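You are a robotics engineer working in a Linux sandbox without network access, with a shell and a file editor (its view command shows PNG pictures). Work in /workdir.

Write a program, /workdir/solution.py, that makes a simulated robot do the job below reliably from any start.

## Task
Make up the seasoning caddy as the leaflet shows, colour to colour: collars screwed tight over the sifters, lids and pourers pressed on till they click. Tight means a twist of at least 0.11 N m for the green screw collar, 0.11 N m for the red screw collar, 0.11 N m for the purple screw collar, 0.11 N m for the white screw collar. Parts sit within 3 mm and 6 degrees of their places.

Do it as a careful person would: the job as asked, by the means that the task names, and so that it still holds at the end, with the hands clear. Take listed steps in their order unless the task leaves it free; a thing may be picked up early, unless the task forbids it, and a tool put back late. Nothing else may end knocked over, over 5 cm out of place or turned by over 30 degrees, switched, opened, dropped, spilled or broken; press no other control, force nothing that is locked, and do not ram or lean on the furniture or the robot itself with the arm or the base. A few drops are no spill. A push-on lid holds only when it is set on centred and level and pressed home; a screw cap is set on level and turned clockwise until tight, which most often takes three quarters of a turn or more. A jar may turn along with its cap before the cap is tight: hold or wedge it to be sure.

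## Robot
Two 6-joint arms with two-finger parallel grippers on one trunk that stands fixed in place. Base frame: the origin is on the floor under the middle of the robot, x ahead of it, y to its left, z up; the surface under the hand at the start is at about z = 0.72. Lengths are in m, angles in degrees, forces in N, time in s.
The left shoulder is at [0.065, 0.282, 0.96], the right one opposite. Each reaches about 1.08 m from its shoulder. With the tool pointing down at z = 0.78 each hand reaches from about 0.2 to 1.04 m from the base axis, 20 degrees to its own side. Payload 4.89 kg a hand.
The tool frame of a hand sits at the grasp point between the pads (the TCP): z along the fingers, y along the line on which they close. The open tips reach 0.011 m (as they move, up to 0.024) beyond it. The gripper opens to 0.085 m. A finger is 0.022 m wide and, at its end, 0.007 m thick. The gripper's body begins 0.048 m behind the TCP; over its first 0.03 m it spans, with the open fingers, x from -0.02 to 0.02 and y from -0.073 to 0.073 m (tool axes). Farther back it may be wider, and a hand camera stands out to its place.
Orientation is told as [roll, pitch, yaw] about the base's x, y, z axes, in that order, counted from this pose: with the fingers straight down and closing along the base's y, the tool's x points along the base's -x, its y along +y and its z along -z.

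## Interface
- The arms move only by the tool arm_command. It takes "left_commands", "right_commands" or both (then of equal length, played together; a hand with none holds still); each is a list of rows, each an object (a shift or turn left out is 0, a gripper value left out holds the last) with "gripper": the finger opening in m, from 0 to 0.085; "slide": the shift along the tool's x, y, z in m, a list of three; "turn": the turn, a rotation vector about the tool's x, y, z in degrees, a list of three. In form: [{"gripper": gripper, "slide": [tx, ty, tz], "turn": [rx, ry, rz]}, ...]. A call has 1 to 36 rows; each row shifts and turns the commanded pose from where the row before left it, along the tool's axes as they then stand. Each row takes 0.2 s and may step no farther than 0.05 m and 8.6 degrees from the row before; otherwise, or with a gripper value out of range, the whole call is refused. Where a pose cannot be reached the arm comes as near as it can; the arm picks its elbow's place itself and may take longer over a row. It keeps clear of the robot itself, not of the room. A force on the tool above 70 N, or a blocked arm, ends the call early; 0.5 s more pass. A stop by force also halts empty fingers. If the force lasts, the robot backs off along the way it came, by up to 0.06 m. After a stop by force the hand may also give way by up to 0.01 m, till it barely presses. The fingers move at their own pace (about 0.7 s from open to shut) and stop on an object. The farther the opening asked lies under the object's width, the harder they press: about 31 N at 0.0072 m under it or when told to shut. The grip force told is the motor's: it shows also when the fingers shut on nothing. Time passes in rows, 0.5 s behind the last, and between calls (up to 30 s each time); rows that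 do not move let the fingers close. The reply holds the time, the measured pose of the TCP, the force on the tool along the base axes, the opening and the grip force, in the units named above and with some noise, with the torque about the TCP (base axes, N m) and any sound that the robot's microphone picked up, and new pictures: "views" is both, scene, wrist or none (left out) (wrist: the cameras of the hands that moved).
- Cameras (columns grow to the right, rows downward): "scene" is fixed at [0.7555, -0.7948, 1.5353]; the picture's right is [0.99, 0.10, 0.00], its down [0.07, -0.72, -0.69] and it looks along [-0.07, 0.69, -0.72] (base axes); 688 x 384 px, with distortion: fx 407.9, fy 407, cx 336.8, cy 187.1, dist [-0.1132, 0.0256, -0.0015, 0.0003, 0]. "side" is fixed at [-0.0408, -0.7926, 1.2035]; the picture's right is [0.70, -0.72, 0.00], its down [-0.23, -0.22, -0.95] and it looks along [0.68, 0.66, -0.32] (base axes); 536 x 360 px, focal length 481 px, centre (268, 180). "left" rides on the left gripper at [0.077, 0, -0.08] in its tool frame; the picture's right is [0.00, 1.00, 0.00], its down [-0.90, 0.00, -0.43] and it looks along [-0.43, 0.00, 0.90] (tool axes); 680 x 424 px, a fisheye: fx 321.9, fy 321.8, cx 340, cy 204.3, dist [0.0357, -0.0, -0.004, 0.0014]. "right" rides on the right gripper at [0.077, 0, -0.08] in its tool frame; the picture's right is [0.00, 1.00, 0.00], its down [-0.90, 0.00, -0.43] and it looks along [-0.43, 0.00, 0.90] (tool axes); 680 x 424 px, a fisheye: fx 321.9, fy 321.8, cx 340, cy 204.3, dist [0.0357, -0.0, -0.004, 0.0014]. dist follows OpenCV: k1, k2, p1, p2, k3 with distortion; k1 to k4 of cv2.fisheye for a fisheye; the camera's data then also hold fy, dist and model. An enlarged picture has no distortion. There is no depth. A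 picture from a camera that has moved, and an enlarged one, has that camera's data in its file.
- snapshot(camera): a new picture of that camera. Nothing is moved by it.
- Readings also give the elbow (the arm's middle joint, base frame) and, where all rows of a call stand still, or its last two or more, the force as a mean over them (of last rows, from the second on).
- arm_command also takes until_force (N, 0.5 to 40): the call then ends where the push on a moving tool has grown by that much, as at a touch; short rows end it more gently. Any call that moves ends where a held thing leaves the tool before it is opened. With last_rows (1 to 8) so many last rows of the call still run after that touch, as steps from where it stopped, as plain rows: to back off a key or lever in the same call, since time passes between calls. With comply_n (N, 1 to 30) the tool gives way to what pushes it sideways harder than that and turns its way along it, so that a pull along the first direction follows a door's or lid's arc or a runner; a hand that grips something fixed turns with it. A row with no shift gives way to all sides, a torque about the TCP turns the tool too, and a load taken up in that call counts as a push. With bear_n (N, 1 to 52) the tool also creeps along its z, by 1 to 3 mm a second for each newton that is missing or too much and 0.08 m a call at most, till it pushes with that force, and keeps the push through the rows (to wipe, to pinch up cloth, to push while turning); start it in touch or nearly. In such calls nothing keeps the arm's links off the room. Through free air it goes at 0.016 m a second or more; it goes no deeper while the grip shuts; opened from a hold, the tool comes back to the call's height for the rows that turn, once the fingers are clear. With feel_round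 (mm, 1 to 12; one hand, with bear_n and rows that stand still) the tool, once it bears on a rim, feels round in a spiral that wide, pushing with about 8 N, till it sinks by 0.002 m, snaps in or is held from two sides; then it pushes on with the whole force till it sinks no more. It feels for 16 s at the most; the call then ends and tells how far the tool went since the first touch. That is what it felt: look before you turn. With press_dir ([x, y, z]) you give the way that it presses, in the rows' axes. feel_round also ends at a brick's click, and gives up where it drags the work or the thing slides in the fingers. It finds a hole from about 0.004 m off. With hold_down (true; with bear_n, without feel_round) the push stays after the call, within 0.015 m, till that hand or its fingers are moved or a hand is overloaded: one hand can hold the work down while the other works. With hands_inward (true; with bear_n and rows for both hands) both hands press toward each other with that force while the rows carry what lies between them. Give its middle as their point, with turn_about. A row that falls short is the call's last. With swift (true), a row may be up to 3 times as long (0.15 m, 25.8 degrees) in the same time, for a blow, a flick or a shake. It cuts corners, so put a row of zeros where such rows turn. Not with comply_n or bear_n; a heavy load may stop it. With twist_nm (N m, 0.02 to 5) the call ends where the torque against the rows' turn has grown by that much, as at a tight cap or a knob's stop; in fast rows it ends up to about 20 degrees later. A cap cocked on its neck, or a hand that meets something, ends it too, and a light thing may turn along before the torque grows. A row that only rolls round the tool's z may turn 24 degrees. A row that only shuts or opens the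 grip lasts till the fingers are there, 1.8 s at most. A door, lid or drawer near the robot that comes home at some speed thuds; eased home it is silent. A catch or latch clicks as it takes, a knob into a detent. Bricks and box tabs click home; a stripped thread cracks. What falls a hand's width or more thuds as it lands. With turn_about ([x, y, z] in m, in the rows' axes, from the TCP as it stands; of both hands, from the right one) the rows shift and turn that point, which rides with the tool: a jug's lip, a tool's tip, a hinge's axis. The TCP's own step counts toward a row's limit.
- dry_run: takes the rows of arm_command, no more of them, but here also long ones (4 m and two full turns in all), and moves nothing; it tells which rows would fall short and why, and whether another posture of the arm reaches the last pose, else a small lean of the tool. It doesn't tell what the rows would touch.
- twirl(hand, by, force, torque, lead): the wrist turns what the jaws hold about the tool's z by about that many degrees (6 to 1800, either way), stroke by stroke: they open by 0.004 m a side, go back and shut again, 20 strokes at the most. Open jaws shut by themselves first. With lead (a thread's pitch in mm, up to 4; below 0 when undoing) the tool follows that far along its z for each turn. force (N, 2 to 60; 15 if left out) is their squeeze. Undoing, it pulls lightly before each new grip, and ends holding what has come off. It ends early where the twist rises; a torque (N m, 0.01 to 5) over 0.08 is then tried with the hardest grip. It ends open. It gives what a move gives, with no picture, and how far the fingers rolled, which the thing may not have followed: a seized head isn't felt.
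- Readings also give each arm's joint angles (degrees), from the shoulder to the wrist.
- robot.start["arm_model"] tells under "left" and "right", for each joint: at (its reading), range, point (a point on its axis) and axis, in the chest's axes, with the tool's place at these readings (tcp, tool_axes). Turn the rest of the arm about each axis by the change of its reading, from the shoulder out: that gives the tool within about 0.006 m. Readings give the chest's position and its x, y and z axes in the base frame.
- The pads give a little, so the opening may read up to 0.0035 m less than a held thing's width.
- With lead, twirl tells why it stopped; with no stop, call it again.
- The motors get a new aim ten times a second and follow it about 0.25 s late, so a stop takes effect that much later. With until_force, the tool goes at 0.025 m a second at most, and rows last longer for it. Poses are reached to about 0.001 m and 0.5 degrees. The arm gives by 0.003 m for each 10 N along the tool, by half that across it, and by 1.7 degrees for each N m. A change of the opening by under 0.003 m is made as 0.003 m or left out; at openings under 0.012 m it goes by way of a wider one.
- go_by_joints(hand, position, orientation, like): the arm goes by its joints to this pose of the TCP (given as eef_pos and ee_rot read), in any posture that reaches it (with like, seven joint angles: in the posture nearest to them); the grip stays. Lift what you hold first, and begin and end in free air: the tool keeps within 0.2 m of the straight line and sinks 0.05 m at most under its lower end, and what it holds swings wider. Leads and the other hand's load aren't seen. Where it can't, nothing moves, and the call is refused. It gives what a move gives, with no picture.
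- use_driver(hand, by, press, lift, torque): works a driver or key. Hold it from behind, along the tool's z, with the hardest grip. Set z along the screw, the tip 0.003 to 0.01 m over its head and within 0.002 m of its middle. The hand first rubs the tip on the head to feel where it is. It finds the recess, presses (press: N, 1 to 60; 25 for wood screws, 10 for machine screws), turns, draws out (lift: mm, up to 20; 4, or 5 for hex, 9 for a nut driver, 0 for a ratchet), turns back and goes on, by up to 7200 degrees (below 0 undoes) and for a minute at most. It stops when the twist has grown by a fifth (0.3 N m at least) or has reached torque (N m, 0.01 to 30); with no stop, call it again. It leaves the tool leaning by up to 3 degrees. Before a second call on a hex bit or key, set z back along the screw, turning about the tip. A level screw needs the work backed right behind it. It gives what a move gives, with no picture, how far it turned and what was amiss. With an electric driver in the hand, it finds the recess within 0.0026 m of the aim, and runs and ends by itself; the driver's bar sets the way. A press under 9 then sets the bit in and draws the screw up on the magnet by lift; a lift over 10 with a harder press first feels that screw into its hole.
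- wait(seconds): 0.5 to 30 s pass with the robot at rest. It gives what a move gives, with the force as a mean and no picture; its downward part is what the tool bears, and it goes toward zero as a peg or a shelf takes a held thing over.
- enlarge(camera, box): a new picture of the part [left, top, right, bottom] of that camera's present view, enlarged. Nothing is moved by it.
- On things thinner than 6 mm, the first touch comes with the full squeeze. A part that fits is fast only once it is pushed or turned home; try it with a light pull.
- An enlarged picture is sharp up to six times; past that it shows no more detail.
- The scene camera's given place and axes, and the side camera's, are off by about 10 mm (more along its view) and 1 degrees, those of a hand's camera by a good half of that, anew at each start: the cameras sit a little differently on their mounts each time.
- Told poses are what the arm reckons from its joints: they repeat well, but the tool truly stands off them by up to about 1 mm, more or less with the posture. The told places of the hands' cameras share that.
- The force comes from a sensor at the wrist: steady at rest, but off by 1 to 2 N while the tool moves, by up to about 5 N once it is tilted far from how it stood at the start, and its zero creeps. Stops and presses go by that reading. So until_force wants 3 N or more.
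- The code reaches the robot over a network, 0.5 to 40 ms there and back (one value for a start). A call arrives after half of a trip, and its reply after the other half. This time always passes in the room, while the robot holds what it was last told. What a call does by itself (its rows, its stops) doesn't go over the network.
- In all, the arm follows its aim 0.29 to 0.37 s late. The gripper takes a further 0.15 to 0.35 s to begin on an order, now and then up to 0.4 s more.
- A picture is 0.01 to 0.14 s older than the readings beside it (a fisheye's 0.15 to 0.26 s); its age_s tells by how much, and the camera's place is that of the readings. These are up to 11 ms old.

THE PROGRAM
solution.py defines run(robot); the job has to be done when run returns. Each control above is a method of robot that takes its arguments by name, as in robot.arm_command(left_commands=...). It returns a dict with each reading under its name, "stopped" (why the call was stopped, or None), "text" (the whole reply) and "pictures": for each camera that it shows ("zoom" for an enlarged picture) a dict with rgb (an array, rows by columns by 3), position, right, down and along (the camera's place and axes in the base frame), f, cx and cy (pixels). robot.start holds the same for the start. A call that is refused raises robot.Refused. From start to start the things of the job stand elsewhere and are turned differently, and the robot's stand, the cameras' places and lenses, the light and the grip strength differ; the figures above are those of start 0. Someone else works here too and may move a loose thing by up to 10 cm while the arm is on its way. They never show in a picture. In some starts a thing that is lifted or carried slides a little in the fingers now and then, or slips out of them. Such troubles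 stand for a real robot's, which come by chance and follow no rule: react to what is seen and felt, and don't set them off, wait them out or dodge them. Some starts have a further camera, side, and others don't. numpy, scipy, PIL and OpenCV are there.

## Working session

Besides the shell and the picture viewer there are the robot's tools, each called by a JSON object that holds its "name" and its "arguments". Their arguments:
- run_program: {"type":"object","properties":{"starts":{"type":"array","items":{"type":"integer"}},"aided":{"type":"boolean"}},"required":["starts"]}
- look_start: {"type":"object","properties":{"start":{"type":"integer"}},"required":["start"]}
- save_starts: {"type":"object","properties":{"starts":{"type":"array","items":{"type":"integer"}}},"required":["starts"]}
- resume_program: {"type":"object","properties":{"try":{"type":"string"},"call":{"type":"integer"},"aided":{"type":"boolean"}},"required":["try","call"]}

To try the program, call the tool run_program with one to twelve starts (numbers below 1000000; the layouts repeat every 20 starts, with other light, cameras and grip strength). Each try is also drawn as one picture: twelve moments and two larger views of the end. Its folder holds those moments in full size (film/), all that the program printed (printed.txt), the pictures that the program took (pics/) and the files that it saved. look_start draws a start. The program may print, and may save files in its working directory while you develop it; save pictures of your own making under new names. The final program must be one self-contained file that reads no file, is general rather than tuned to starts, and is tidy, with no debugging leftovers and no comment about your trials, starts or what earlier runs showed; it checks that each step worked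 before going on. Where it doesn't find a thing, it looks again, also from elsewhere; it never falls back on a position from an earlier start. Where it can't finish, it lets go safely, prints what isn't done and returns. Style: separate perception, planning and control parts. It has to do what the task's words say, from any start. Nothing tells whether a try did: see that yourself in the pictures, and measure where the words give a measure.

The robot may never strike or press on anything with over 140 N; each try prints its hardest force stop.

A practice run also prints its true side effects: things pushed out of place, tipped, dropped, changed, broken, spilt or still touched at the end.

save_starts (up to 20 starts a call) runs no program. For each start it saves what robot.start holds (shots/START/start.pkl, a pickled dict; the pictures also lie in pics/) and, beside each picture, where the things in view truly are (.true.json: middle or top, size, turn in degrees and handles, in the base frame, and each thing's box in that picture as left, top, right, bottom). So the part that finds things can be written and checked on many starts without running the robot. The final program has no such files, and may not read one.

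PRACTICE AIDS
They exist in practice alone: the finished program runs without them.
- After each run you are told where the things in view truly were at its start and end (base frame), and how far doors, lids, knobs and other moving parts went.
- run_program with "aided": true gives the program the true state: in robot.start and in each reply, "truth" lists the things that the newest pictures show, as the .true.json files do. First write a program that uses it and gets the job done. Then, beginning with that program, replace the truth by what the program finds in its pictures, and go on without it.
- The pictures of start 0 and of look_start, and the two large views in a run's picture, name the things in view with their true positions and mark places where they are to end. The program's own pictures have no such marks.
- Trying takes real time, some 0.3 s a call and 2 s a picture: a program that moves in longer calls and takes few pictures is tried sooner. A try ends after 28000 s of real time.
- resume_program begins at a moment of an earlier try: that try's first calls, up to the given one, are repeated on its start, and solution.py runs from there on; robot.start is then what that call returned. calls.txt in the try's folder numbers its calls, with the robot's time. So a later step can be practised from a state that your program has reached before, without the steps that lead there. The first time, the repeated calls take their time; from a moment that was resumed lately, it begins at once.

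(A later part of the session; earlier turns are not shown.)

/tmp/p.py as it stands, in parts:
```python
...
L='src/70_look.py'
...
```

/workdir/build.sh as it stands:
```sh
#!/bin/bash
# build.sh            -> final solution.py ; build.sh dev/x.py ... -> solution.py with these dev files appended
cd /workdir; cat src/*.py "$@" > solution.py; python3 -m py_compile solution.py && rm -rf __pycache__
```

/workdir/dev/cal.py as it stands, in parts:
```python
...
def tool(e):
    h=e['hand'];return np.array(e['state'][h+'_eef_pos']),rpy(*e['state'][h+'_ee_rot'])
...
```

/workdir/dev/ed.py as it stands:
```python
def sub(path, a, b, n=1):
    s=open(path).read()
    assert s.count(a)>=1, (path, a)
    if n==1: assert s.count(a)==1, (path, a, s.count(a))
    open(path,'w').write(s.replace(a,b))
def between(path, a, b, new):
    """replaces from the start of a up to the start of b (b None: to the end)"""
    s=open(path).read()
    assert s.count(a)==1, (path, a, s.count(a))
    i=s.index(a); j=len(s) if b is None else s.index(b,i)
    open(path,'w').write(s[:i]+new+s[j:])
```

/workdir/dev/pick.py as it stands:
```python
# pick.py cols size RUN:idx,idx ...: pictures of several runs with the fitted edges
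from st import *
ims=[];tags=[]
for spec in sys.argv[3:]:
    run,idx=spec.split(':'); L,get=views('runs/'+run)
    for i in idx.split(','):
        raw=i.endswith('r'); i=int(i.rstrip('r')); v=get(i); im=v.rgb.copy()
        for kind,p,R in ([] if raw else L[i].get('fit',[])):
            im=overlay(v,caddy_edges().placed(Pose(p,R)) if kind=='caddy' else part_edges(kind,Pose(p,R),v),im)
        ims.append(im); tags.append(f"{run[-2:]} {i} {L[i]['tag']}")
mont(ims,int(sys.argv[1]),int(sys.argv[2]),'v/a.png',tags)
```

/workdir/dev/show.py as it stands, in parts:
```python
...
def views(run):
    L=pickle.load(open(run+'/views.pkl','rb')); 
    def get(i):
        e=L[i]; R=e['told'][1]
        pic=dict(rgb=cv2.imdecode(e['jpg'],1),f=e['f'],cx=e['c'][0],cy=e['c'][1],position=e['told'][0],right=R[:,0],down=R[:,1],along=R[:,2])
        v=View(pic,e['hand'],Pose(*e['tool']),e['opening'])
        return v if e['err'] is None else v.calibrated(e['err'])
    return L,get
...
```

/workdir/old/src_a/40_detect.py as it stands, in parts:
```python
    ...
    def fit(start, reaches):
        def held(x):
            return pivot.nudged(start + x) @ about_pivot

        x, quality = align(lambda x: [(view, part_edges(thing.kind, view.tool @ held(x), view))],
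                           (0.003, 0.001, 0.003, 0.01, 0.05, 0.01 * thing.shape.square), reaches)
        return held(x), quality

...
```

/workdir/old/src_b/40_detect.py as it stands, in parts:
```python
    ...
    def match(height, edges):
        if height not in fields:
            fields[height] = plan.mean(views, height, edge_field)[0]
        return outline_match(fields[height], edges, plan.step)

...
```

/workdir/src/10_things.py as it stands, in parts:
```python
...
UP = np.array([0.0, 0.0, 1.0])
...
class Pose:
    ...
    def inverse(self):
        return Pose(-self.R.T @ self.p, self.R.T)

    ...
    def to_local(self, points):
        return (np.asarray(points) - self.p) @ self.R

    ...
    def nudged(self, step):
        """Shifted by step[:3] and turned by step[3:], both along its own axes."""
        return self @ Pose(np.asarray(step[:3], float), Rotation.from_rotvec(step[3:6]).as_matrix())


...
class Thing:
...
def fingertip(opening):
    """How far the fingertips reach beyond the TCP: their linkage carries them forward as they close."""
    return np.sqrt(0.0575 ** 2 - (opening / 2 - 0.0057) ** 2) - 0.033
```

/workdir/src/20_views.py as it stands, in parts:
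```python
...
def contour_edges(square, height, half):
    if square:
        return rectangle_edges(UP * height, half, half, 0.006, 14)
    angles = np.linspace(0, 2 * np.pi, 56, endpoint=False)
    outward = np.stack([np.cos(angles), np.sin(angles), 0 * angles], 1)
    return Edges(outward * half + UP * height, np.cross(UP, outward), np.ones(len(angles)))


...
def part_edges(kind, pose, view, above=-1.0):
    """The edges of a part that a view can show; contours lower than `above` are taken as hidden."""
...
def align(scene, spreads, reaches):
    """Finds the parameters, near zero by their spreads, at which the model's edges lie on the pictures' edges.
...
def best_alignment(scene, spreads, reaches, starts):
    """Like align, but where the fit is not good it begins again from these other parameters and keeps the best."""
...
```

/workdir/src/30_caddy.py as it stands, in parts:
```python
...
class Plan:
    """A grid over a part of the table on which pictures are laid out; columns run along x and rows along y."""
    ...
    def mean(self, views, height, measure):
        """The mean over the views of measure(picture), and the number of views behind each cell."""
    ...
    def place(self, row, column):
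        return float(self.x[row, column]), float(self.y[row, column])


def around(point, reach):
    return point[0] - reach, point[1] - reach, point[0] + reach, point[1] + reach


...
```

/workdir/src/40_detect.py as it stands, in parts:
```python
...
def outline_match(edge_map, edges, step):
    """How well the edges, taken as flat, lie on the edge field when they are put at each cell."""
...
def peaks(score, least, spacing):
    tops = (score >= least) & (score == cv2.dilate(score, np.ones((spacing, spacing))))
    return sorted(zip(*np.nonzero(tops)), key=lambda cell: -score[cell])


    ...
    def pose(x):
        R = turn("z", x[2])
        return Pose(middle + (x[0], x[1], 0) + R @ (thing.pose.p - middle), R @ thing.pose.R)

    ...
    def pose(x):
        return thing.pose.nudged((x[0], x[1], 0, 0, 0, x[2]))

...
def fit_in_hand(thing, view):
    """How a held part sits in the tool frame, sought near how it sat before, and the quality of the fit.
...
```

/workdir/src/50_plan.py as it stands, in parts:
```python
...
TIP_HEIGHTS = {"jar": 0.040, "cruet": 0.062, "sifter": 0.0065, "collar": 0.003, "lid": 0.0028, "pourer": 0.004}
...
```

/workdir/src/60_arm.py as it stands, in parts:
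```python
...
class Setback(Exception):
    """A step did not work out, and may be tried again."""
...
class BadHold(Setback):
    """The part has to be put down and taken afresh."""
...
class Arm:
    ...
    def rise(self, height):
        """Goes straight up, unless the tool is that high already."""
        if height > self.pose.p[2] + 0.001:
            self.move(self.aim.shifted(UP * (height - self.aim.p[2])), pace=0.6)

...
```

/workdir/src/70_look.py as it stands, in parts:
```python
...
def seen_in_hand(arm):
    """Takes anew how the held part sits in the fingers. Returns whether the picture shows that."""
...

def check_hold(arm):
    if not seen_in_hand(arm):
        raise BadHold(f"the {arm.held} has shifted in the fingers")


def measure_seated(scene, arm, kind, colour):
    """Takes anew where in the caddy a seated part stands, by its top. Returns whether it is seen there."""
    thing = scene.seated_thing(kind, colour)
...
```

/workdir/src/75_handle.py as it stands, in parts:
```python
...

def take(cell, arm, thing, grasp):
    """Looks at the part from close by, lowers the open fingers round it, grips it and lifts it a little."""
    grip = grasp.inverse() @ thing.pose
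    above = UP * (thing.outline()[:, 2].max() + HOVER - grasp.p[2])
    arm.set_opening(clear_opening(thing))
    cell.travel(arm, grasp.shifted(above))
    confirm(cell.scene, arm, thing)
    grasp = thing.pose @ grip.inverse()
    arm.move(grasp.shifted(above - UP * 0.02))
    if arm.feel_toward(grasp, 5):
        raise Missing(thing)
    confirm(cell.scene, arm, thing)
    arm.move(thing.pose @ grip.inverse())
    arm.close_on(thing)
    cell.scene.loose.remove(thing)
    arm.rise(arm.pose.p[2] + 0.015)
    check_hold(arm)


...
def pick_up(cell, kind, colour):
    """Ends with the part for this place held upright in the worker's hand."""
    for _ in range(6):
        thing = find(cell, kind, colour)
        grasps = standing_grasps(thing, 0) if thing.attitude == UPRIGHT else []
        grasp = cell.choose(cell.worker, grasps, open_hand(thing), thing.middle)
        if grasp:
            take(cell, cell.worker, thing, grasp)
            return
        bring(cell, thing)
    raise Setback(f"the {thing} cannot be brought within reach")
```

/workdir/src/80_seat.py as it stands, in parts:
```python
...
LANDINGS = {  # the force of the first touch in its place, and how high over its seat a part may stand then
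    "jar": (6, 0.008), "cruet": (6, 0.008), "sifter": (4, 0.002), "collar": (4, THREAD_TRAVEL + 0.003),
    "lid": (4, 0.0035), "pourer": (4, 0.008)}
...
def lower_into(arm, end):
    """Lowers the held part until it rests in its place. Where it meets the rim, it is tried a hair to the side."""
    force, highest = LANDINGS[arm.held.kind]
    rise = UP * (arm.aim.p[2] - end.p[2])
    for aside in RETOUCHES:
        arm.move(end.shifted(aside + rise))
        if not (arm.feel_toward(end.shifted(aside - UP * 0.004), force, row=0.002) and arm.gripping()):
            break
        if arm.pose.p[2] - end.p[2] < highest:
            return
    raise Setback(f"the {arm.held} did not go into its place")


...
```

```bash
cd /workdir; export PYTHONPATH=$PYTHONPATH:dev; python3 dev/pick.py 3 560 028_start66:95r,98,99r,105r,106r,107r
```

```text
(no output)
```

View /workdir/v/a.png

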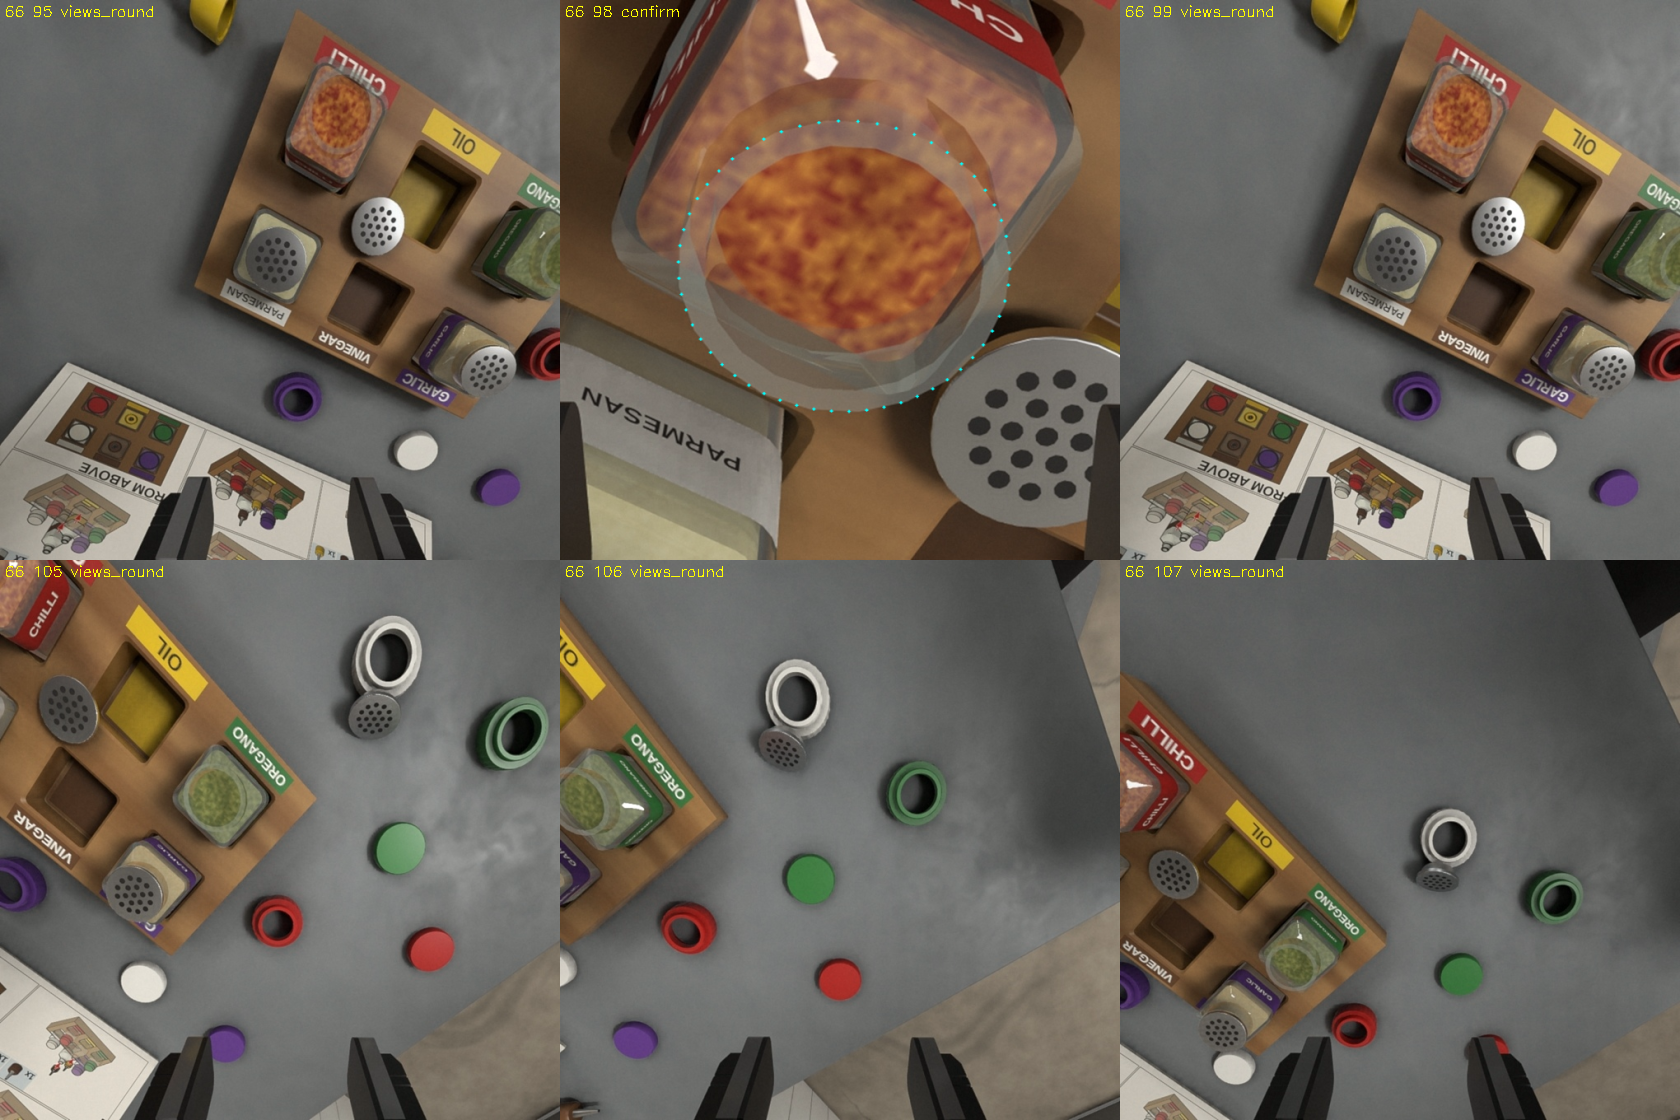

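```bash
cd /workdir; python3 - <<'E'
import re,glob,numpy as np
rows=[]
for f in sorted(glob.glob('runs/02[578]_start*/trace.txt')):
    cad=None;take=None;kind=None
    for l in open(f):
        m=re.match(r'calibrate .*\] \[([\d., -]+)\] ([-\d.]+) q',l)
        if m: cad=np.array([float(x) for x in m[1].split(',')])[:2]; yaw=np.radians(float(m[2]))
        m=re.match(r' pic \d+ caddy \[(.*?)\].* q ([\d.]+)',l)
        if m and float(m[2])>0.6: cad=np.array([float(x) for x in m[1].split(',')])
        m=re.match(r'# ([\d.]+) take (\w+) (.*?) \(\[(.*?)\]',l)
        if m: take=(float(m[1]),m[3],np.array([float(x) for x in m[4].split(',')]))
        if 'left the tool' in l and l.startswith('   '):
            m=re.match(r'\s+([\d.]+) arm_command \S+.*? \[(.*?)\]',l); p=np.array([float(x) for x in m[2].split(',')])
            d=p[:2]-cad; loc=np.array([[np.cos(yaw),np.sin(yaw)],[-np.sin(yaw),np.cos(yaw)]])@d
            off=np.linalg.norm(np.maximum(abs(loc)-(131,89),0))
            print(f[5:16],take[1],'h',round(p[2]-take[2][2]),'moved',round(np.linalg.norm((p-take[2])[:2])),'off caddy',round(off))
E
python3 - <<'E'
import re,glob,numpy as np,collections
seat={'jar':730,'cruet':730,'sifter':808,'collar':806,'lid':822,'pourer':842}
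R=collections.defaultdict(list)
for f in sorted(glob.glob('/workdir/runs/02[78]_start*/trace.txt')):
    last=None;step=None
    for l in open(f):
        if l.startswith('#'): step=l.split()[2]; 
        m=re.match(r' pic (\d+) hand (.*?) \[(.*?)\]',l)
        if m: last=(m[2].split()[-1],float(m[3].split(',')[2])); continue
        m=re.match(r"\s+[\d.]+ arm_command \{'until_force': [46]\} \[(.*?)\]",l)
        if m and last and step!='put_down':
            z=float(m[1].split(',')[2]); R[last[0]].append(round(z-last[1]-seat[last[0]],1)); last=None
for k,v in R.items(): v=np.array(v); print(k,len(v),np.percentile(v,[0,2,10,50,90,98,100]).round(1), sorted(v)[-5:])
E
```

```text
025_start32 sifter h 143 moved 498 off caddy 138
025_start32 sifter h 44 moved 126 off caddy 158
025_start39 white jar h 140 moved 1 off caddy 135
025_start41 green lid h 153 moved 85 off caddy 81
025_start41 green lid h 148 moved 17 off caddy 154
027_start44 sifter h 145 moved 1 off caddy 72
027_start45 sifter h 52 moved 416 off caddy 52
027_start45 sifter h 144 moved 43 off caddy 49
027_start45 yellow pourer h 144 moved 1 off caddy 150
027_start47 white lid h 144 moved 133 off caddy 156
027_start47 brown pourer h 158 moved 278 off caddy 0
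027_start49 white jar h 138 moved 0 off caddy 61
027_start51 sifter h 4 moved 2 off caddy 203
027_start51 sifter h 144 moved 47 off caddy 164
027_start52 purple jar h 40 moved 1 off caddy 158
027_start52 green jar h 145 moved 1 off caddy 63
027_start52 white lid h 40 moved 563 off caddy 106
027_start54 white jar h 146 moved 19 off caddy 50
028_start57 sifter h 146 moved 1 off caddy 126
028_start57 green collar h 15 moved 1 off caddy 129
028_start59 green collar h 41 moved 177 off caddy 128
028_start61 red jar h 144 moved 38 off caddy 159
028_start63 white lid h 41 moved 605 off caddy 138
028_start63 brown pourer h 39 moved 189 off caddy 133
028_start66 green jar h 142 moved 1 off caddy 112
028_start66 sifter h 151 moved 423 off caddy 41
028_start66 sifter h 151 moved 133 off caddy 0
028_start66 sifter h 40 moved 514 off caddy 50
028_start67 sifter h 146 moved 29 off caddy 299
028_start67 sifter h 152 moved 347 off caddy 0
jar 95 [-0.3 -0.3 -0.1  0.1  0.4  0.6  4.4] [np.float64(0.5), np.float64(0.6), np.float64(0.6), np.float64(0.8), np.float64(4.4)]
sifter 93 [-0.1 -0.1  0.1  0.6  1.4  2.1  2.1] [np.float64(2.0), np.float64(2.0), np.float64(2.1), np.float64(2.1), np.float64(2.1)]
collar 85 [ 5.6  5.7  6.   6.2  6.4  6.8 10.1] [np.float64(6.6), np.float64(6.6), np.float64(6.7), np.float64(6.9), np.float64(10.1)]
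lid 90 [0.6 0.7 0.8 1.1 1.7 4.9 5. ] [np.float64(4.9), np.float64(4.9), np.float64(4.9), np.float64(4.9), np.float64(5.0)]
cruet 45 [-0.2 -0.2  0.   0.4 23.3 25.3 27.1] [np.float64(23.5), np.float64(24.1), np.float64(24.1), np.float64(25.1), np.float64(27.1)]
pourer 38 [ 0.9  1.   1.2  1.3 11.8 12.3 12.5] [np.float64(11.8), np.float64(11.9), np.float64(12.1), np.float64(12.2), np.float64(12.5)]
```

```bash
cd /workdir; for f in runs/02[78]_start*/trace.txt; do n=$(grep -n "work_on pourer" $f | head -1 | cut -d: -f1); [ -z "$n" ] && continue; echo -n "${f:5:11}: "; sed -n "$n,\$p" $f | grep -E "until_force|work_on|put_down" | sed -E "s/.*work_on.*/|/; s/.*put_down.*/pd/; s/.*'until_force': ([0-9]+)\} \[[-0-9.]+, [-0-9.]+, ([0-9.]+)\].*(snap).*/\1:\2S/; s/.*'until_force': ([0-9]+)\} \[[-0-9.]+, [-0-9.]+, ([0-9.]+)\].*/\1:\2/" | tr '\n' ' '; echo; done; ls runs/028_start*/end.jpg; python3 - <<'E'
import cv2,glob,numpy as np
ims=[cv2.resize(cv2.imread(f),(1000,500)) for f in sorted(glob.glob('/workdir/runs/028_start*/end.jpg'))[:6]]
cv2.imwrite('/workdir/v/a.png',np.vstack([np.hstack(ims[i:i+2]) for i in (0,2,4)]))
E
```

```text
027_start45: | pd 4:753.1 4:870.4 15:870.4 4:887.3 35:886.6S | pd 4:752.1 | 4:870.9 15:869.9S 
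027_start46: | pd 4:745.9 4:870.4 15:870.4 4:886.9 35:885.7S | pd 4:752.7 4:870.5 15:870.5 4:886.8 35:885.7S 
027_start47: | pd 4:749.9 pd 4:749.2 4:870.9 4:887.5 35:886.9S | | pd 4:752.7 4:870.5 15:867.9 4:887.8 35:886.6S 
027_start48: | pd 4:749.4 pd 4:751.5 4:870.5 15:870.4 4:887.9 35:886.6S | pd 4:751.2 pd 4:752.8 4:870.6 15:870.6 4:887.8 35:886.5S 
027_start49: | pd 4:752.4 4:871.0 15:871.0 4:887.6 35:886.4S | pd 4:751.0 pd 4:746.2 4:871.2 15:869.9S 
027_start50: | pd 4:750.0 pd 4:751.7 4:882.1 4:882.3 4:871.2 15:871.2 4:888.0 35:886.8S | pd 4:751.6 pd 4:752.2 4:870.6 15:870.6 4:887.9 35:886.7S 
027_start51: | pd 4:751.3 pd 4:751.3 pd 4:750.8 pd 4:750.3 pd 4:751.4 pd 4:750.8 | pd 4:750.7 pd 4:750.9 pd 4:751.3 pd 4:751.1 pd 4:751.5 pd 4:750.5 | pd 4:750.8 pd 4:744.8 4:871.3 15:871.3 4:887.5 35:886.4S | pd 4:752.9 4:870.9 15:870.9 4:887.7 35:886.6S 
027_start52: | pd 4:749.1 pd 4:753.0 4:870.9 15:870.9 4:887.2 35:886.3S | pd 4:750.9 pd 4:754.2 4:881.6 4:870.8 15:869.8S 
027_start53: | pd 4:749.6 pd 4:752.8 4:870.8 15:870.7 4:887.3 35:886.1S | pd 4:750.8 pd 4:745.6 4:870.9 15:870.9 4:887.1 35:886.1S 
027_start54: | pd 4:753.8 4:881.6 4:882.2 4:871.1 15:871.1 4:887.1 35:886.1S | pd 4:752.2 4:870.9 15:869.8S 
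027_start55: | pd 4:749.7 pd 4:752.9 4:870.8 15:870.6 4:887.7 35:886.2S | pd 4:745.0 4:870.9 15:871.0 4:887.6 35:886.4S 
028_start57: | pd 4:745.2 4:871.0 15:871.0 4:887.5 35:886.4S | pd 4:744.1 4:870.8 15:869.8S 
028_start58: | pd 4:751.7 pd 4:753.2 4:870.6 15:869.3S | pd 4:743.7 4:870.7 15:870.7 4:886.8 35:885.8S 
028_start60: | pd 4:751.4 pd 4:752.5 4:870.9 15:870.9 4:887.8 35:886.4S | pd 4:751.2 pd 4:754.2 4:882.7 4:882.7 4:872.4 15:871.0S 
028_start62: | 4:881.3 4:881.8 4:881.6 4:881.6 4:870.5 15:869.7 4:887.7 35:886.4S | pd 4:751.7 pd 4:746.0 4:870.7 15:869.5S 
028_start63: | pd | pd 4:752.9 4:871.0 15:871.0 4:887.5 35:886.3S | pd 4:749.7 pd 4:752.5 4:870.8 15:870.8 4:887.4 35:886.2S 
028_start64: | pd 4:751.1 pd 4:751.8 pd 4:746.5 4:871.2 15:871.2 4:887.4 35:886.0S | pd 4:751.6 pd 4:746.1 4:870.5 15:869.5S 
028_start65: | pd 4:752.3 4:870.9 15:870.8 4:887.2 35:886.2S | pd 4:752.2 4:871.1 15:871.0 4:887.2 35:886.0S 
028_start67: | pd 4:749.9 pd 4:752.5 4:872.6 15:872.6 4:887.4 35:886.2S | pd 4:753.0 4:881.6 4:881.9 4:871.1 15:869.8S 
runs/028_start57/end.jpg
runs/028_start58/end.jpg
runs/028_start60/end.jpg
runs/028_start62/end.jpg
runs/028_start63/end.jpg
runs/028_start64/end.jpg
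runs/028_start65/end.jpg
runs/028_start67/end.jpg
```

View /workdir/v/a.png

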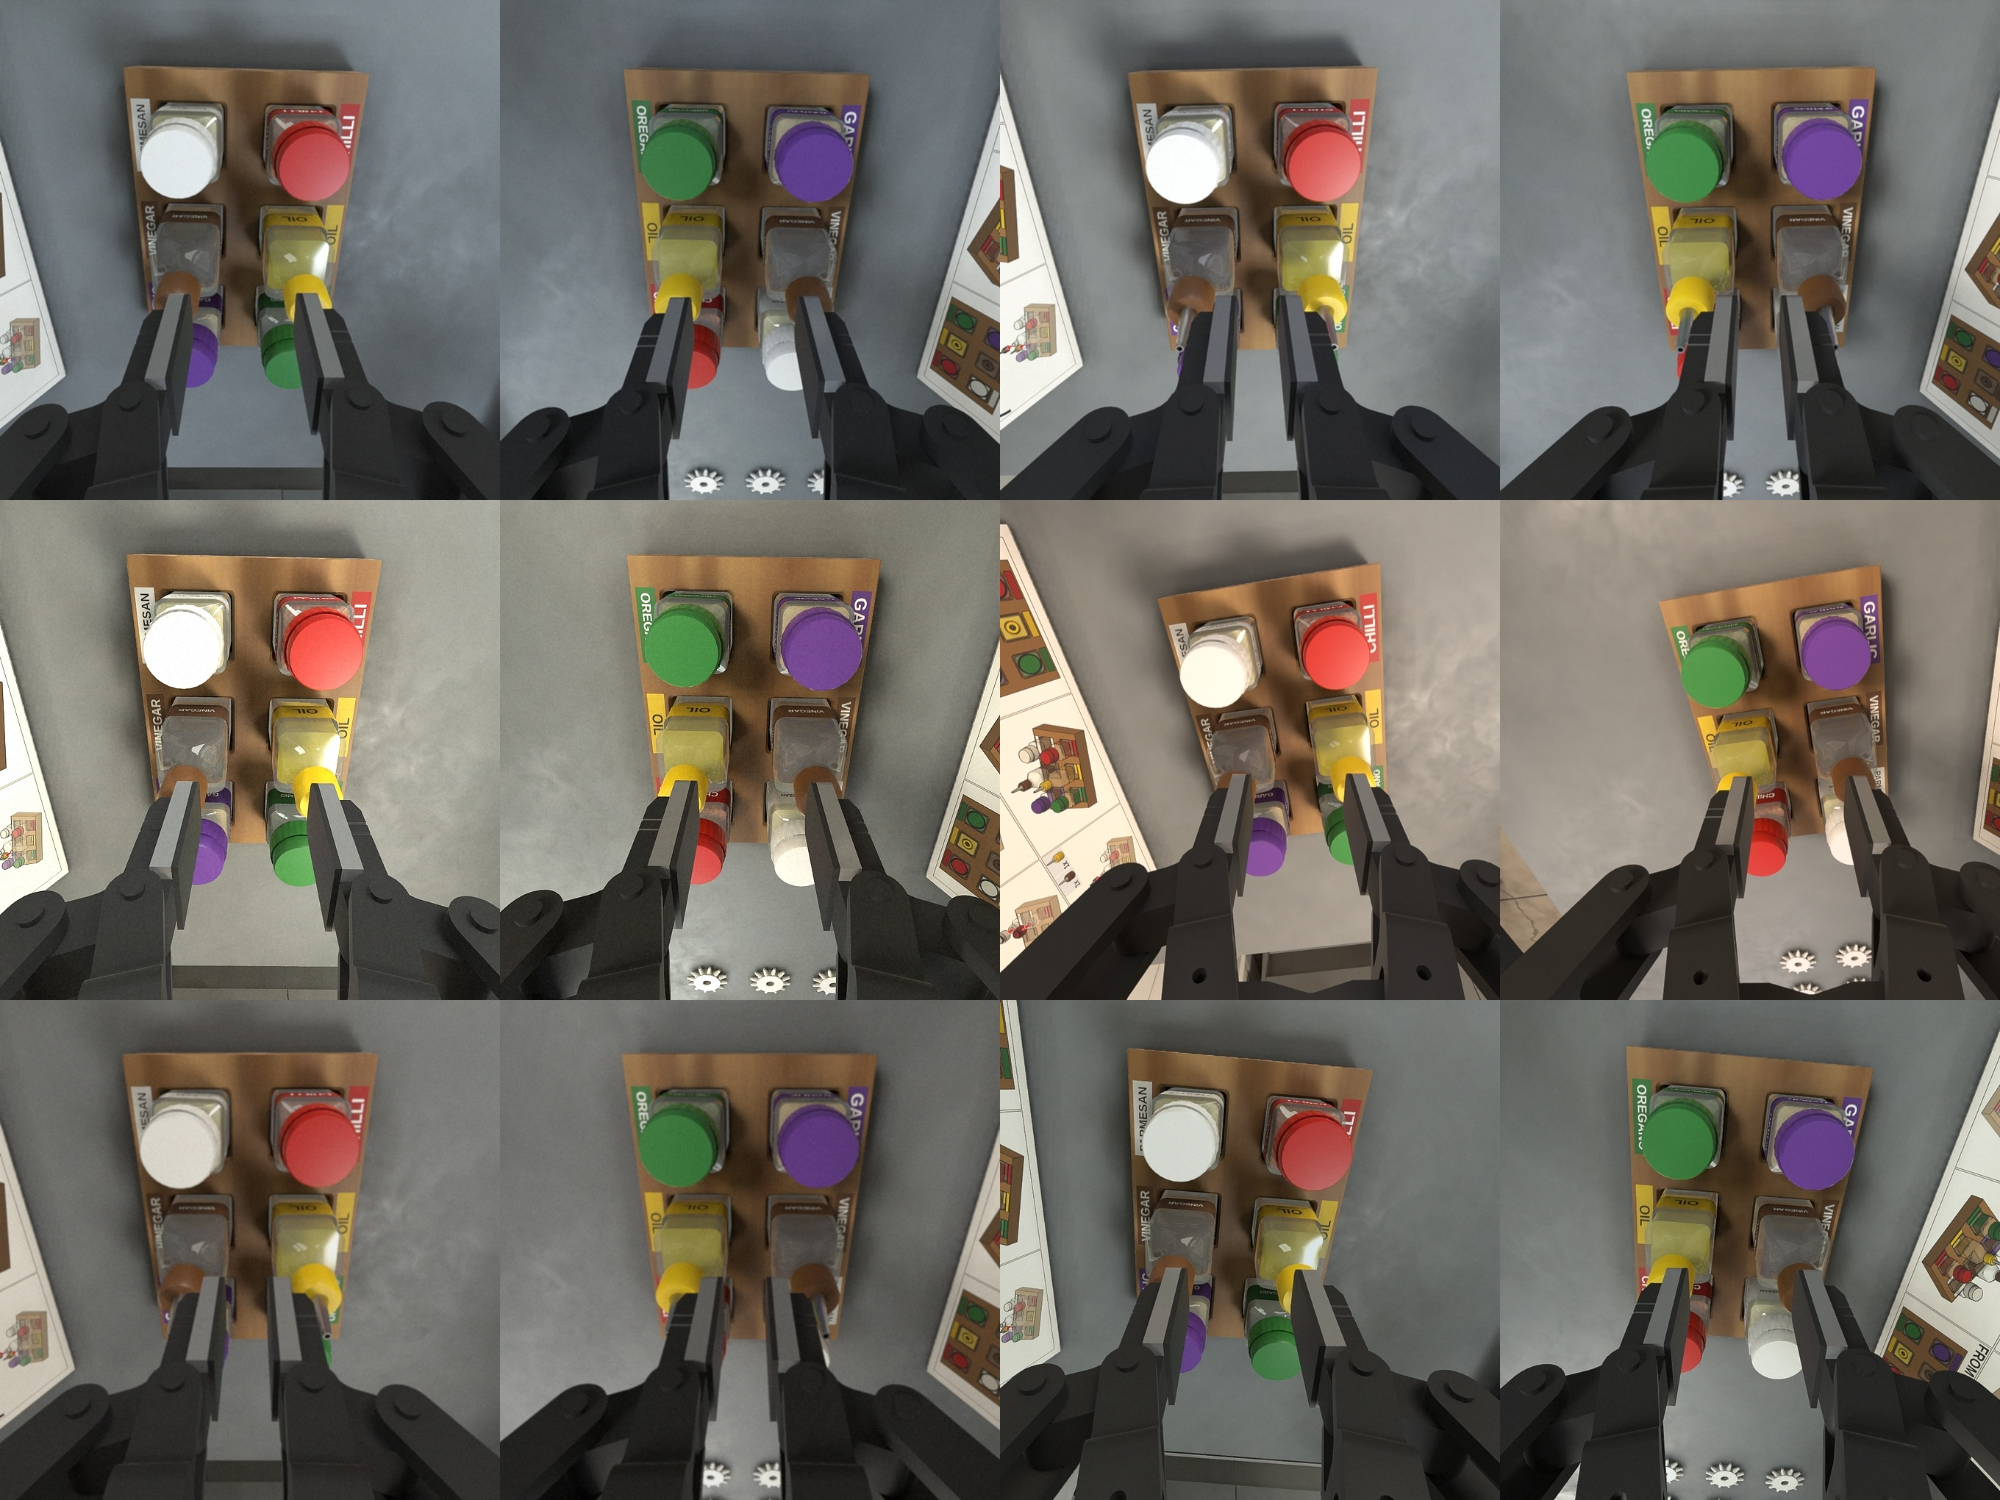

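```bash
cd /workdir; export PYTHONPATH=$PYTHONPATH:dev; cat dev/st.py dev/ed.py
python3 - <<'E'
from ed import *
between('src/40_detect.py',"    slides = itertools.product(","    best = best_alignment(scene, free",
'''    slides = [(0, 0.003 * steps, 0) for steps in sorted(range(-5, 9), key=abs)]
    slides += itertools.product((0, -0.003, 0.003, -0.008, 0.008), (0, 0.003, 0.007, -0.003), (0, -0.15, 0.15))
    starts = [np.array([along, 0, down, 0, tilt, 0]) for along, down, tilt in slides] if steady[1] < 0.7 else []
''')
E
tail -28 src/40_detect.py; ./build.sh
cat > dev/t25.py <<'E'
# refit in-hand pictures from the pose before: t25.py RUN:idx...
from st import *
import re,time
for spec in sys.argv[1:]:
    run,idx=spec.split(':'); L,get=views('runs/'+run); T=open(f'runs/{run}/trace.txt').read()
    for i in map(int,idx.split(',')):
        v=get(i); kind,p,R=L[i]['fit'][0]; fit=v.tool.inverse()@Pose(p,R)
        m=re.search(rf' pic {i} hand .*? d (\[.*?\]) (\[.*?\]) q ([\d.]+)',T); d=np.array(eval(m[1]))/1000; r=np.array(eval(m[2]))
        before=Pose(fit.p-d,Rotation.from_rotvec(-r,degrees=True).as_matrix()@fit.R)
        t=time.time(); pose,q=fit_in_hand(Thing(kind,'',before),v)
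        print(run,i,kind,'old',m[1],m[3],'new',((pose.p-before.p)*1000).round(1),Rotation.from_matrix(pose.R@before.R.T).as_rotvec(degrees=True).round(1),round(q,2),round(time.time()-t,1),'s')
E
python3 dev/t25.py 028_start56:176 028_start59:51,156 028_start61:50 027_start52:63 027_start54:124 027_start53:199
```

```text
from show import *
np.set_printoptions(suppress=True,linewidth=220)
def state(path):
    G=globals()
    def back(o):
        if isinstance(o, tuple) and len(o) == 3 and isinstance(o[0], str) and o[0] == '@':
            x = object.__new__(G[o[1]]); x.__dict__.update(back(o[2])); return x
        if isinstance(o, dict): return {k: back(v) for k, v in o.items()}
        if isinstance(o, list): return [back(v) for v in o]
        if isinstance(o, tuple): return tuple(back(v) for v in o)
        return o
    S=back(pickle.load(open(path,'rb'))); return S['job']['scene'],{a['hand']:a['chain'] for a in S['arms']}
def mm(v): return (np.asarray(v)*1000).round(1).tolist()
def leaflet_box(P):
    w=LEAFLET_HALF_WIDTH; t=np.array([np.tan(LEAFLET_LEAN),0,1])*LEAFLET_HEIGHT
    return Edges.joined([line_edges((0,-w,0),(0,w,0),60)]+[line_edges((0,s*w,0),t+(0,s*w,0),40) for s in (-1,1)]+[line_edges(t+(0,-w,0),t+(0,w,0),60)]+[line_edges((0,s*w,0),(LEAFLET_DEPTH,s*w,0),20) for s in (-1,1)]+[line_edges((LEAFLET_DEPTH,-.5,0),(LEAFLET_DEPTH,.5,0),60)]).placed(P)

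def mounts(run):
    S=pickle.load(open(run+'/s_survey.pkl','rb')); return {a['hand']:a['mount_error'] for a in S['arms']}
def survey_views(run):
    L,get=views(run); err=mounts(run)
    return [get(i).calibrated(err[e['hand']]) for i,e in enumerate(L[:15])]
def sub(path, a, b, n=1):
    s=open(path).read()
    assert s.count(a)>=1, (path, a)
    if n==1: assert s.count(a)==1, (path, a, s.count(a))
    open(path,'w').write(s.replace(a,b))
def between(path, a, b, new):
    """replaces from the start of a up to the start of b (b None: to the end)"""
    s=open(path).read()
    assert s.count(a)==1, (path, a, s.count(a))
    i=s.index(a); j=len(s) if b is None else s.index(b,i)
    open(path,'w').write(s[:i]+new+s[j:])

def fit_in_hand(thing, view):
    """How a held part sits in the tool frame, sought near how it sat before, and the quality of the fit.

    One picture tells little about depth and tilt, so these are left as they were unless it shows a clear change.
    """
    grip = thing.pose
    pivot = Pose(grip.to_world(UP * np.clip(grip.to_local(np.zeros(3))[2], 0, thing.shape.height)))
    about_pivot = pivot.inverse() @ grip
    free = np.array([0.003, 0.001, 0.003, 0.01, 0.05, 0.01 * (thing.shape.square or abs(grip.R[2, 2]) < 0.9)])

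    def held(x):
        return pivot.nudged(x) @ about_pivot

    def scene(x):
        return [(view, part_edges(thing.kind, view.tool @ held(x), view))]

    reaches = (0.002, 0.0015, 0.001, 0.0007, 0.0005)
    steady = align(scene, free * (1, 1, 0, 0, 0, 1), reaches)
    slides = [(0, 0.003 * steps, 0) for steps in sorted(range(-5, 9), key=abs)]
    slides += itertools.product((0, -0.003, 0.003, -0.008, 0.008), (0, 0.003, 0.007, -0.003), (0, -0.15, 0.15))
    starts = [np.array([along, 0, down, 0, tilt, 0]) for along, down, tilt in slides] if steady[1] < 0.7 else []
    best = best_alignment(scene, free, reaches, starts)
    slight = abs(best[0][2]) < 0.0012 and abs(best[0][4]) < np.radians(2.5)
    x, quality = steady if steady[1] > best[1] - (0.1 if slight else 0.0) else best
    return held(x), quality


028_start56 176 cruet old [-0.8, 0.5, -5.4] 0.48 new [ 0.1  0.3 15.6] [-0.1  0.2 -0.9] 0.74 3.6 s
028_start59 51 jar old [-2.2, -0.0, 4.2] 0.37 new [-2.2 -0.  14.6] [-0.  -0.1 -0.3] 0.89 0.5 s
028_start59 156 lid old [-0.1, 0.0, -7.8] 0.87 new [-0.1  0.  -7.8] [ 0.2 -0.6  0. ] 0.86 0.1 s
028_start61 50 jar old [2.6, -2.0, -0.8] 0.37 new [-0.1 -0.3 16.1] [-0.3  0.2  0.2] 0.51 4.6 s
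027_start52 63 jar old [-0.5, 0.5, 0.0] 0.36 new [-0.5  0.5  0. ] [-0.  -0.   0.3] 0.36 4.6 s
027_start54 124 collar old [-0.8, 0.1, -6.0] 0.56 new [ 0.2  0.1 -8.9] [-0.   0.3  0. ] 0.87 0.1 s
027_start53 199 pourer old [-1.4, -0.4, 3.0] 0.67 new [-1.3 -0.4  2.9] [ 0.3 -0.4 -0.9] 0.67 2.3 s
```

```bash
cd /workdir; export PYTHONPATH=$PYTHONPATH:dev; python3 - <<'E'
from ed import *
between('src/40_detect.py',"    slides = [(0, 0.003","    best = best_alignment(scene, free",
'''    slides = [(*(-0.003 * steps * view.tool.R[2, ::2]), 0) for steps in sorted(range(-5, 9), key=abs)]
    slides += itertools.product((0, -0.003, 0.003), (0, 0.003, 0.007, -0.003), (0, -0.15, 0.15))
    starts = [np.array([along, 0, down, 0, tilt, 0]) for along, down, tilt in slides] if steady[1] < 0.7 else []
''')
sub('src/70_look.py','''def check_hold(arm):
    if not seen_in_hand(arm):
        raise BadHold(f"the {arm.held} has shifted in the fingers")
''','''def check_hold(arm):
    """Makes sure that the held part is seen, and that the fingertips would not reach its place before it does."""
    part = arm.held
    seen = seen_in_hand(arm)
    if not seen or part.pose.to_local(UP * fingertip(arm.opening))[2] < TIP_HEIGHTS[part.kind] - 0.0025:
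        raise BadHold(f"the {part} has shifted in the fingers")
''')
sub('src/75_handle.py','''    arm.rise(arm.pose.p[2] + 0.015)
    check_hold(arm)
''','''    arm.rise(arm.pose.p[2] + 0.015)
''')
sub('src/75_handle.py','''                take(cell, arm, thing, grasp)
''','''                take(cell, arm, thing, grasp)
                seen_in_hand(arm)
''')
sub('src/75_handle.py','''            take(cell, cell.worker, thing, grasp)
''','''            take(cell, cell.worker, thing, grasp)
            check_hold(cell.worker)
''')
sub('src/80_seat.py','raise Setback(f"the {arm.held} did not go into its place")','raise BadHold(f"the {arm.held} did not go into its place")')
sub('src/80_seat.py','"sifter": (4, 0.002)','"sifter": (4, 0.0045)')
E
./build.sh; python3 dev/t25.py 028_start56:176 028_start61:50; cat dev/t17.py; cat dev/show.py
cat > dev/t26.py <<'E'
from st import *
import time
def fit_freely(thing, views):
    pivot = Pose(thing.middle); about = pivot.inverse() @ thing.pose
    x, quality = align(lambda x: [(view, part_edges(thing.kind, pivot.nudged(x) @ about, view)) for view in views], (0.005,0.005,0.005,0.2,0.2,0), (0.005, 0.004, 0.003, 0.002, 0.0015, 0.001))
    return Thing(thing.kind,'',pivot.nudged(x)@about,quality)
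for run,first,xy in (('028_start66',95,(0.574,-0.126)),('028_start66',105,(0.472,0.068))):
    L,get=views('runs/'+run); V=[get(i) for i in range(first,first+3)]
    plan=Plan(around(xy,0.17),0.001); ring=contour_edges(False,0,0.0187); C=[]
    for h in np.arange(0.01,0.07,0.005):
        score=outline_match(plan.mean(V,h,edge_field)[0],ring,plan.step)
        C+=[(score[c],*plan.place(*c),h) for c in peaks(score,0.08,21)[:8]]
    for c in sorted(C,reverse=True)[:30]: print(np.round(c,3))
E
python3 dev/t26.py
```

```text
028_start56 176 cruet old [-0.8, 0.5, -5.4] 0.48 new [ 0.1  0.3 15.6] [-0.1  0.2 -0.9] 0.74 2.4 s
028_start61 50 jar old [2.6, -2.0, -0.8] 0.37 new [-0.1 -0.3 16.1] [-0.3  0.2  0.2] 0.51 3.0 s
# t17.py RUN,first,count,x,y: lying bottles near a point
from st import *
A=('up','ly','ov'); ims=[]
for spec in sys.argv[1:]:
    run,a,n,x,y=spec.split(','); L,get=views('runs/'+run); V=[get(i) for i in range(int(a),int(a)+int(n))]; p=np.array([float(x),float(y),TABLE])
    t0=time.time(); D=detect(V,around(p,.17),after_a_fall("jar"),lambda p:False)
    print(spec,round(time.time()-t0,1),[f"{d}/{A[d.attitude]} {d.middle[0]:.3f} {d.middle[1]:.3f} {d.score:.2f}" for d in D])
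    best=None
    for g in propose(V,around(p,.12),[('jar',LYING),('cruet',LYING)]):
        if level_gap(g.middle,p)>.04: continue
        S=best_views(V,g.middle,5)
        if not S: continue
        t=fit_on_table(g,S); q=np.median([fit_on_table(t,[v],(0.002,0.0015,0.001)).score for v in S[:3]]); P=paint_of(t,S)
        if t.score>.3: print('   ',t.kind,A[t.attitude],mm(t.middle)[:2],round(np.degrees(t.heading)),'g %.2f fit %.2f q %.2f'%(g.score,t.score,q),identify(t,S),None if P is None else P.astype(float).round(2),len(S))
        if best is None or g.score+q>best[0]: best=(g.score+q,t,S)
    if best:
        for v in best[2][:2]:
            im=overlay(v,part_edges(best[1].kind,best[1].pose,v)); c=v.project(best[1].middle).astype(int); ims.append(cv2.getRectSubPix(im,(300,300),tuple(map(float,c))))
mont(ims,4,400,'v/a.png',None)
# show.py RUN idx cols size [raw]: pictures of a run with the fitted edges
from sol import *
def views(run):
    L=pickle.load(open(run+'/views.pkl','rb')); 
    def get(i):
        e=L[i]; R=e['told'][1]
        pic=dict(rgb=cv2.imdecode(e['jpg'],1),f=e['f'],cx=e['c'][0],cy=e['c'][1],position=e['told'][0],right=R[:,0],down=R[:,1],along=R[:,2])
        v=View(pic,e['hand'],Pose(*e['tool']),e['opening'])
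        return v if e['err'] is None else v.calibrated(e['err'])
    return L,get
if __name__=='__main__':
    L,get=views(sys.argv[1])
    idx=eval('list(range(len(L)))['+sys.argv[2]+']') if ':' in sys.argv[2] else [int(a) for a in sys.argv[2].split(',')]
    ims=[]; idx=[i for i in idx if i<len(L)]
    for i in idx:
        v=get(i); im=v.rgb.copy()
        if len(sys.argv)<6:
            for kind,p,R in L[i].get('fit',[]):
                im=overlay(v,caddy_edges().placed(Pose(p,R)) if kind=='caddy' else part_edges(kind,Pose(p,R),v),im)
        ims.append(im)
    mont(ims,int(sys.argv[3]),int(sys.argv[4]),'v/a.png',[f"{i} {L[i]['tag']}" for i in idx])
[ 0.721  0.604 -0.07   0.05 ]
[ 0.648  0.604 -0.069  0.045]
[ 0.542  0.604 -0.072  0.055]
[ 0.453  0.603 -0.073  0.06 ]
[ 0.415  0.603 -0.068  0.04 ]
[0.404 0.448 0.04  0.065]
[0.364 0.446 0.041 0.06 ]
[ 0.343  0.544 -0.233  0.01 ]
[ 0.341  0.572 -0.051  0.03 ]
[ 0.341  0.607 -0.07   0.035]
[ 0.339  0.656 -0.05   0.025]
[ 0.336  0.656 -0.047  0.015]
[0.336 0.445 0.043 0.055]
[ 0.334  0.572 -0.052  0.035]
[ 0.333  0.601 -0.076  0.065]
[ 0.332  0.573 -0.049  0.025]
[ 0.331  0.657 -0.048  0.02 ]
[ 0.324  0.658 -0.047  0.01 ]
[ 0.324  0.654 -0.05   0.03 ]
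[0.315 0.443 0.044 0.05 ]
[ 0.315  0.545 -0.231  0.015]
[ 0.313  0.574 -0.048  0.01 ]
[ 0.313  0.574 -0.049  0.015]
[ 0.309  0.573 -0.048  0.02 ]
[ 0.308  0.609 -0.071  0.03 ]
[ 0.307  0.572 -0.054  0.04 ]
[ 0.302  0.61  -0.07   0.025]
[ 0.298  0.652 -0.051  0.035]
[ 0.29   0.646 -0.052  0.04 ]
[0.283 0.451 0.036 0.045]
[ 0.675  0.603 -0.069  0.05 ]
[ 0.627  0.605 -0.071  0.045]
[ 0.54   0.601 -0.068  0.055]
[0.521 0.617 0.14  0.02 ]
[ 0.516  0.608 -0.073  0.04 ]
[0.512 0.617 0.142 0.015]
[0.494 0.423 0.062 0.015]
[0.487 0.619 0.143 0.01 ]
[0.485 0.606 0.132 0.035]
[0.485 0.615 0.139 0.025]
[0.484 0.606 0.132 0.04 ]
[0.471 0.607 0.134 0.03 ]
[0.468 0.422 0.062 0.01 ]
[ 0.466  0.607 -0.076  0.035]
[0.458 0.381 0.157 0.015]
[0.454 0.604 0.131 0.045]
[0.443 0.424 0.062 0.02 ]
[0.435 0.383 0.155 0.02 ]
[0.434 0.425 0.051 0.02 ]
[ 0.429  0.598 -0.067  0.06 ]
[0.429 0.391 0.16  0.025]
[0.419 0.382 0.157 0.01 ]
[0.416 0.43  0.053 0.025]
[0.406 0.39  0.153 0.03 ]
[0.406 0.497 0.163 0.025]
[0.399 0.392 0.152 0.035]
[0.396 0.494 0.161 0.02 ]
[0.396 0.495 0.165 0.015]
[ 0.394  0.595 -0.066  0.065]
[0.393 0.425 0.057 0.03 ]
```

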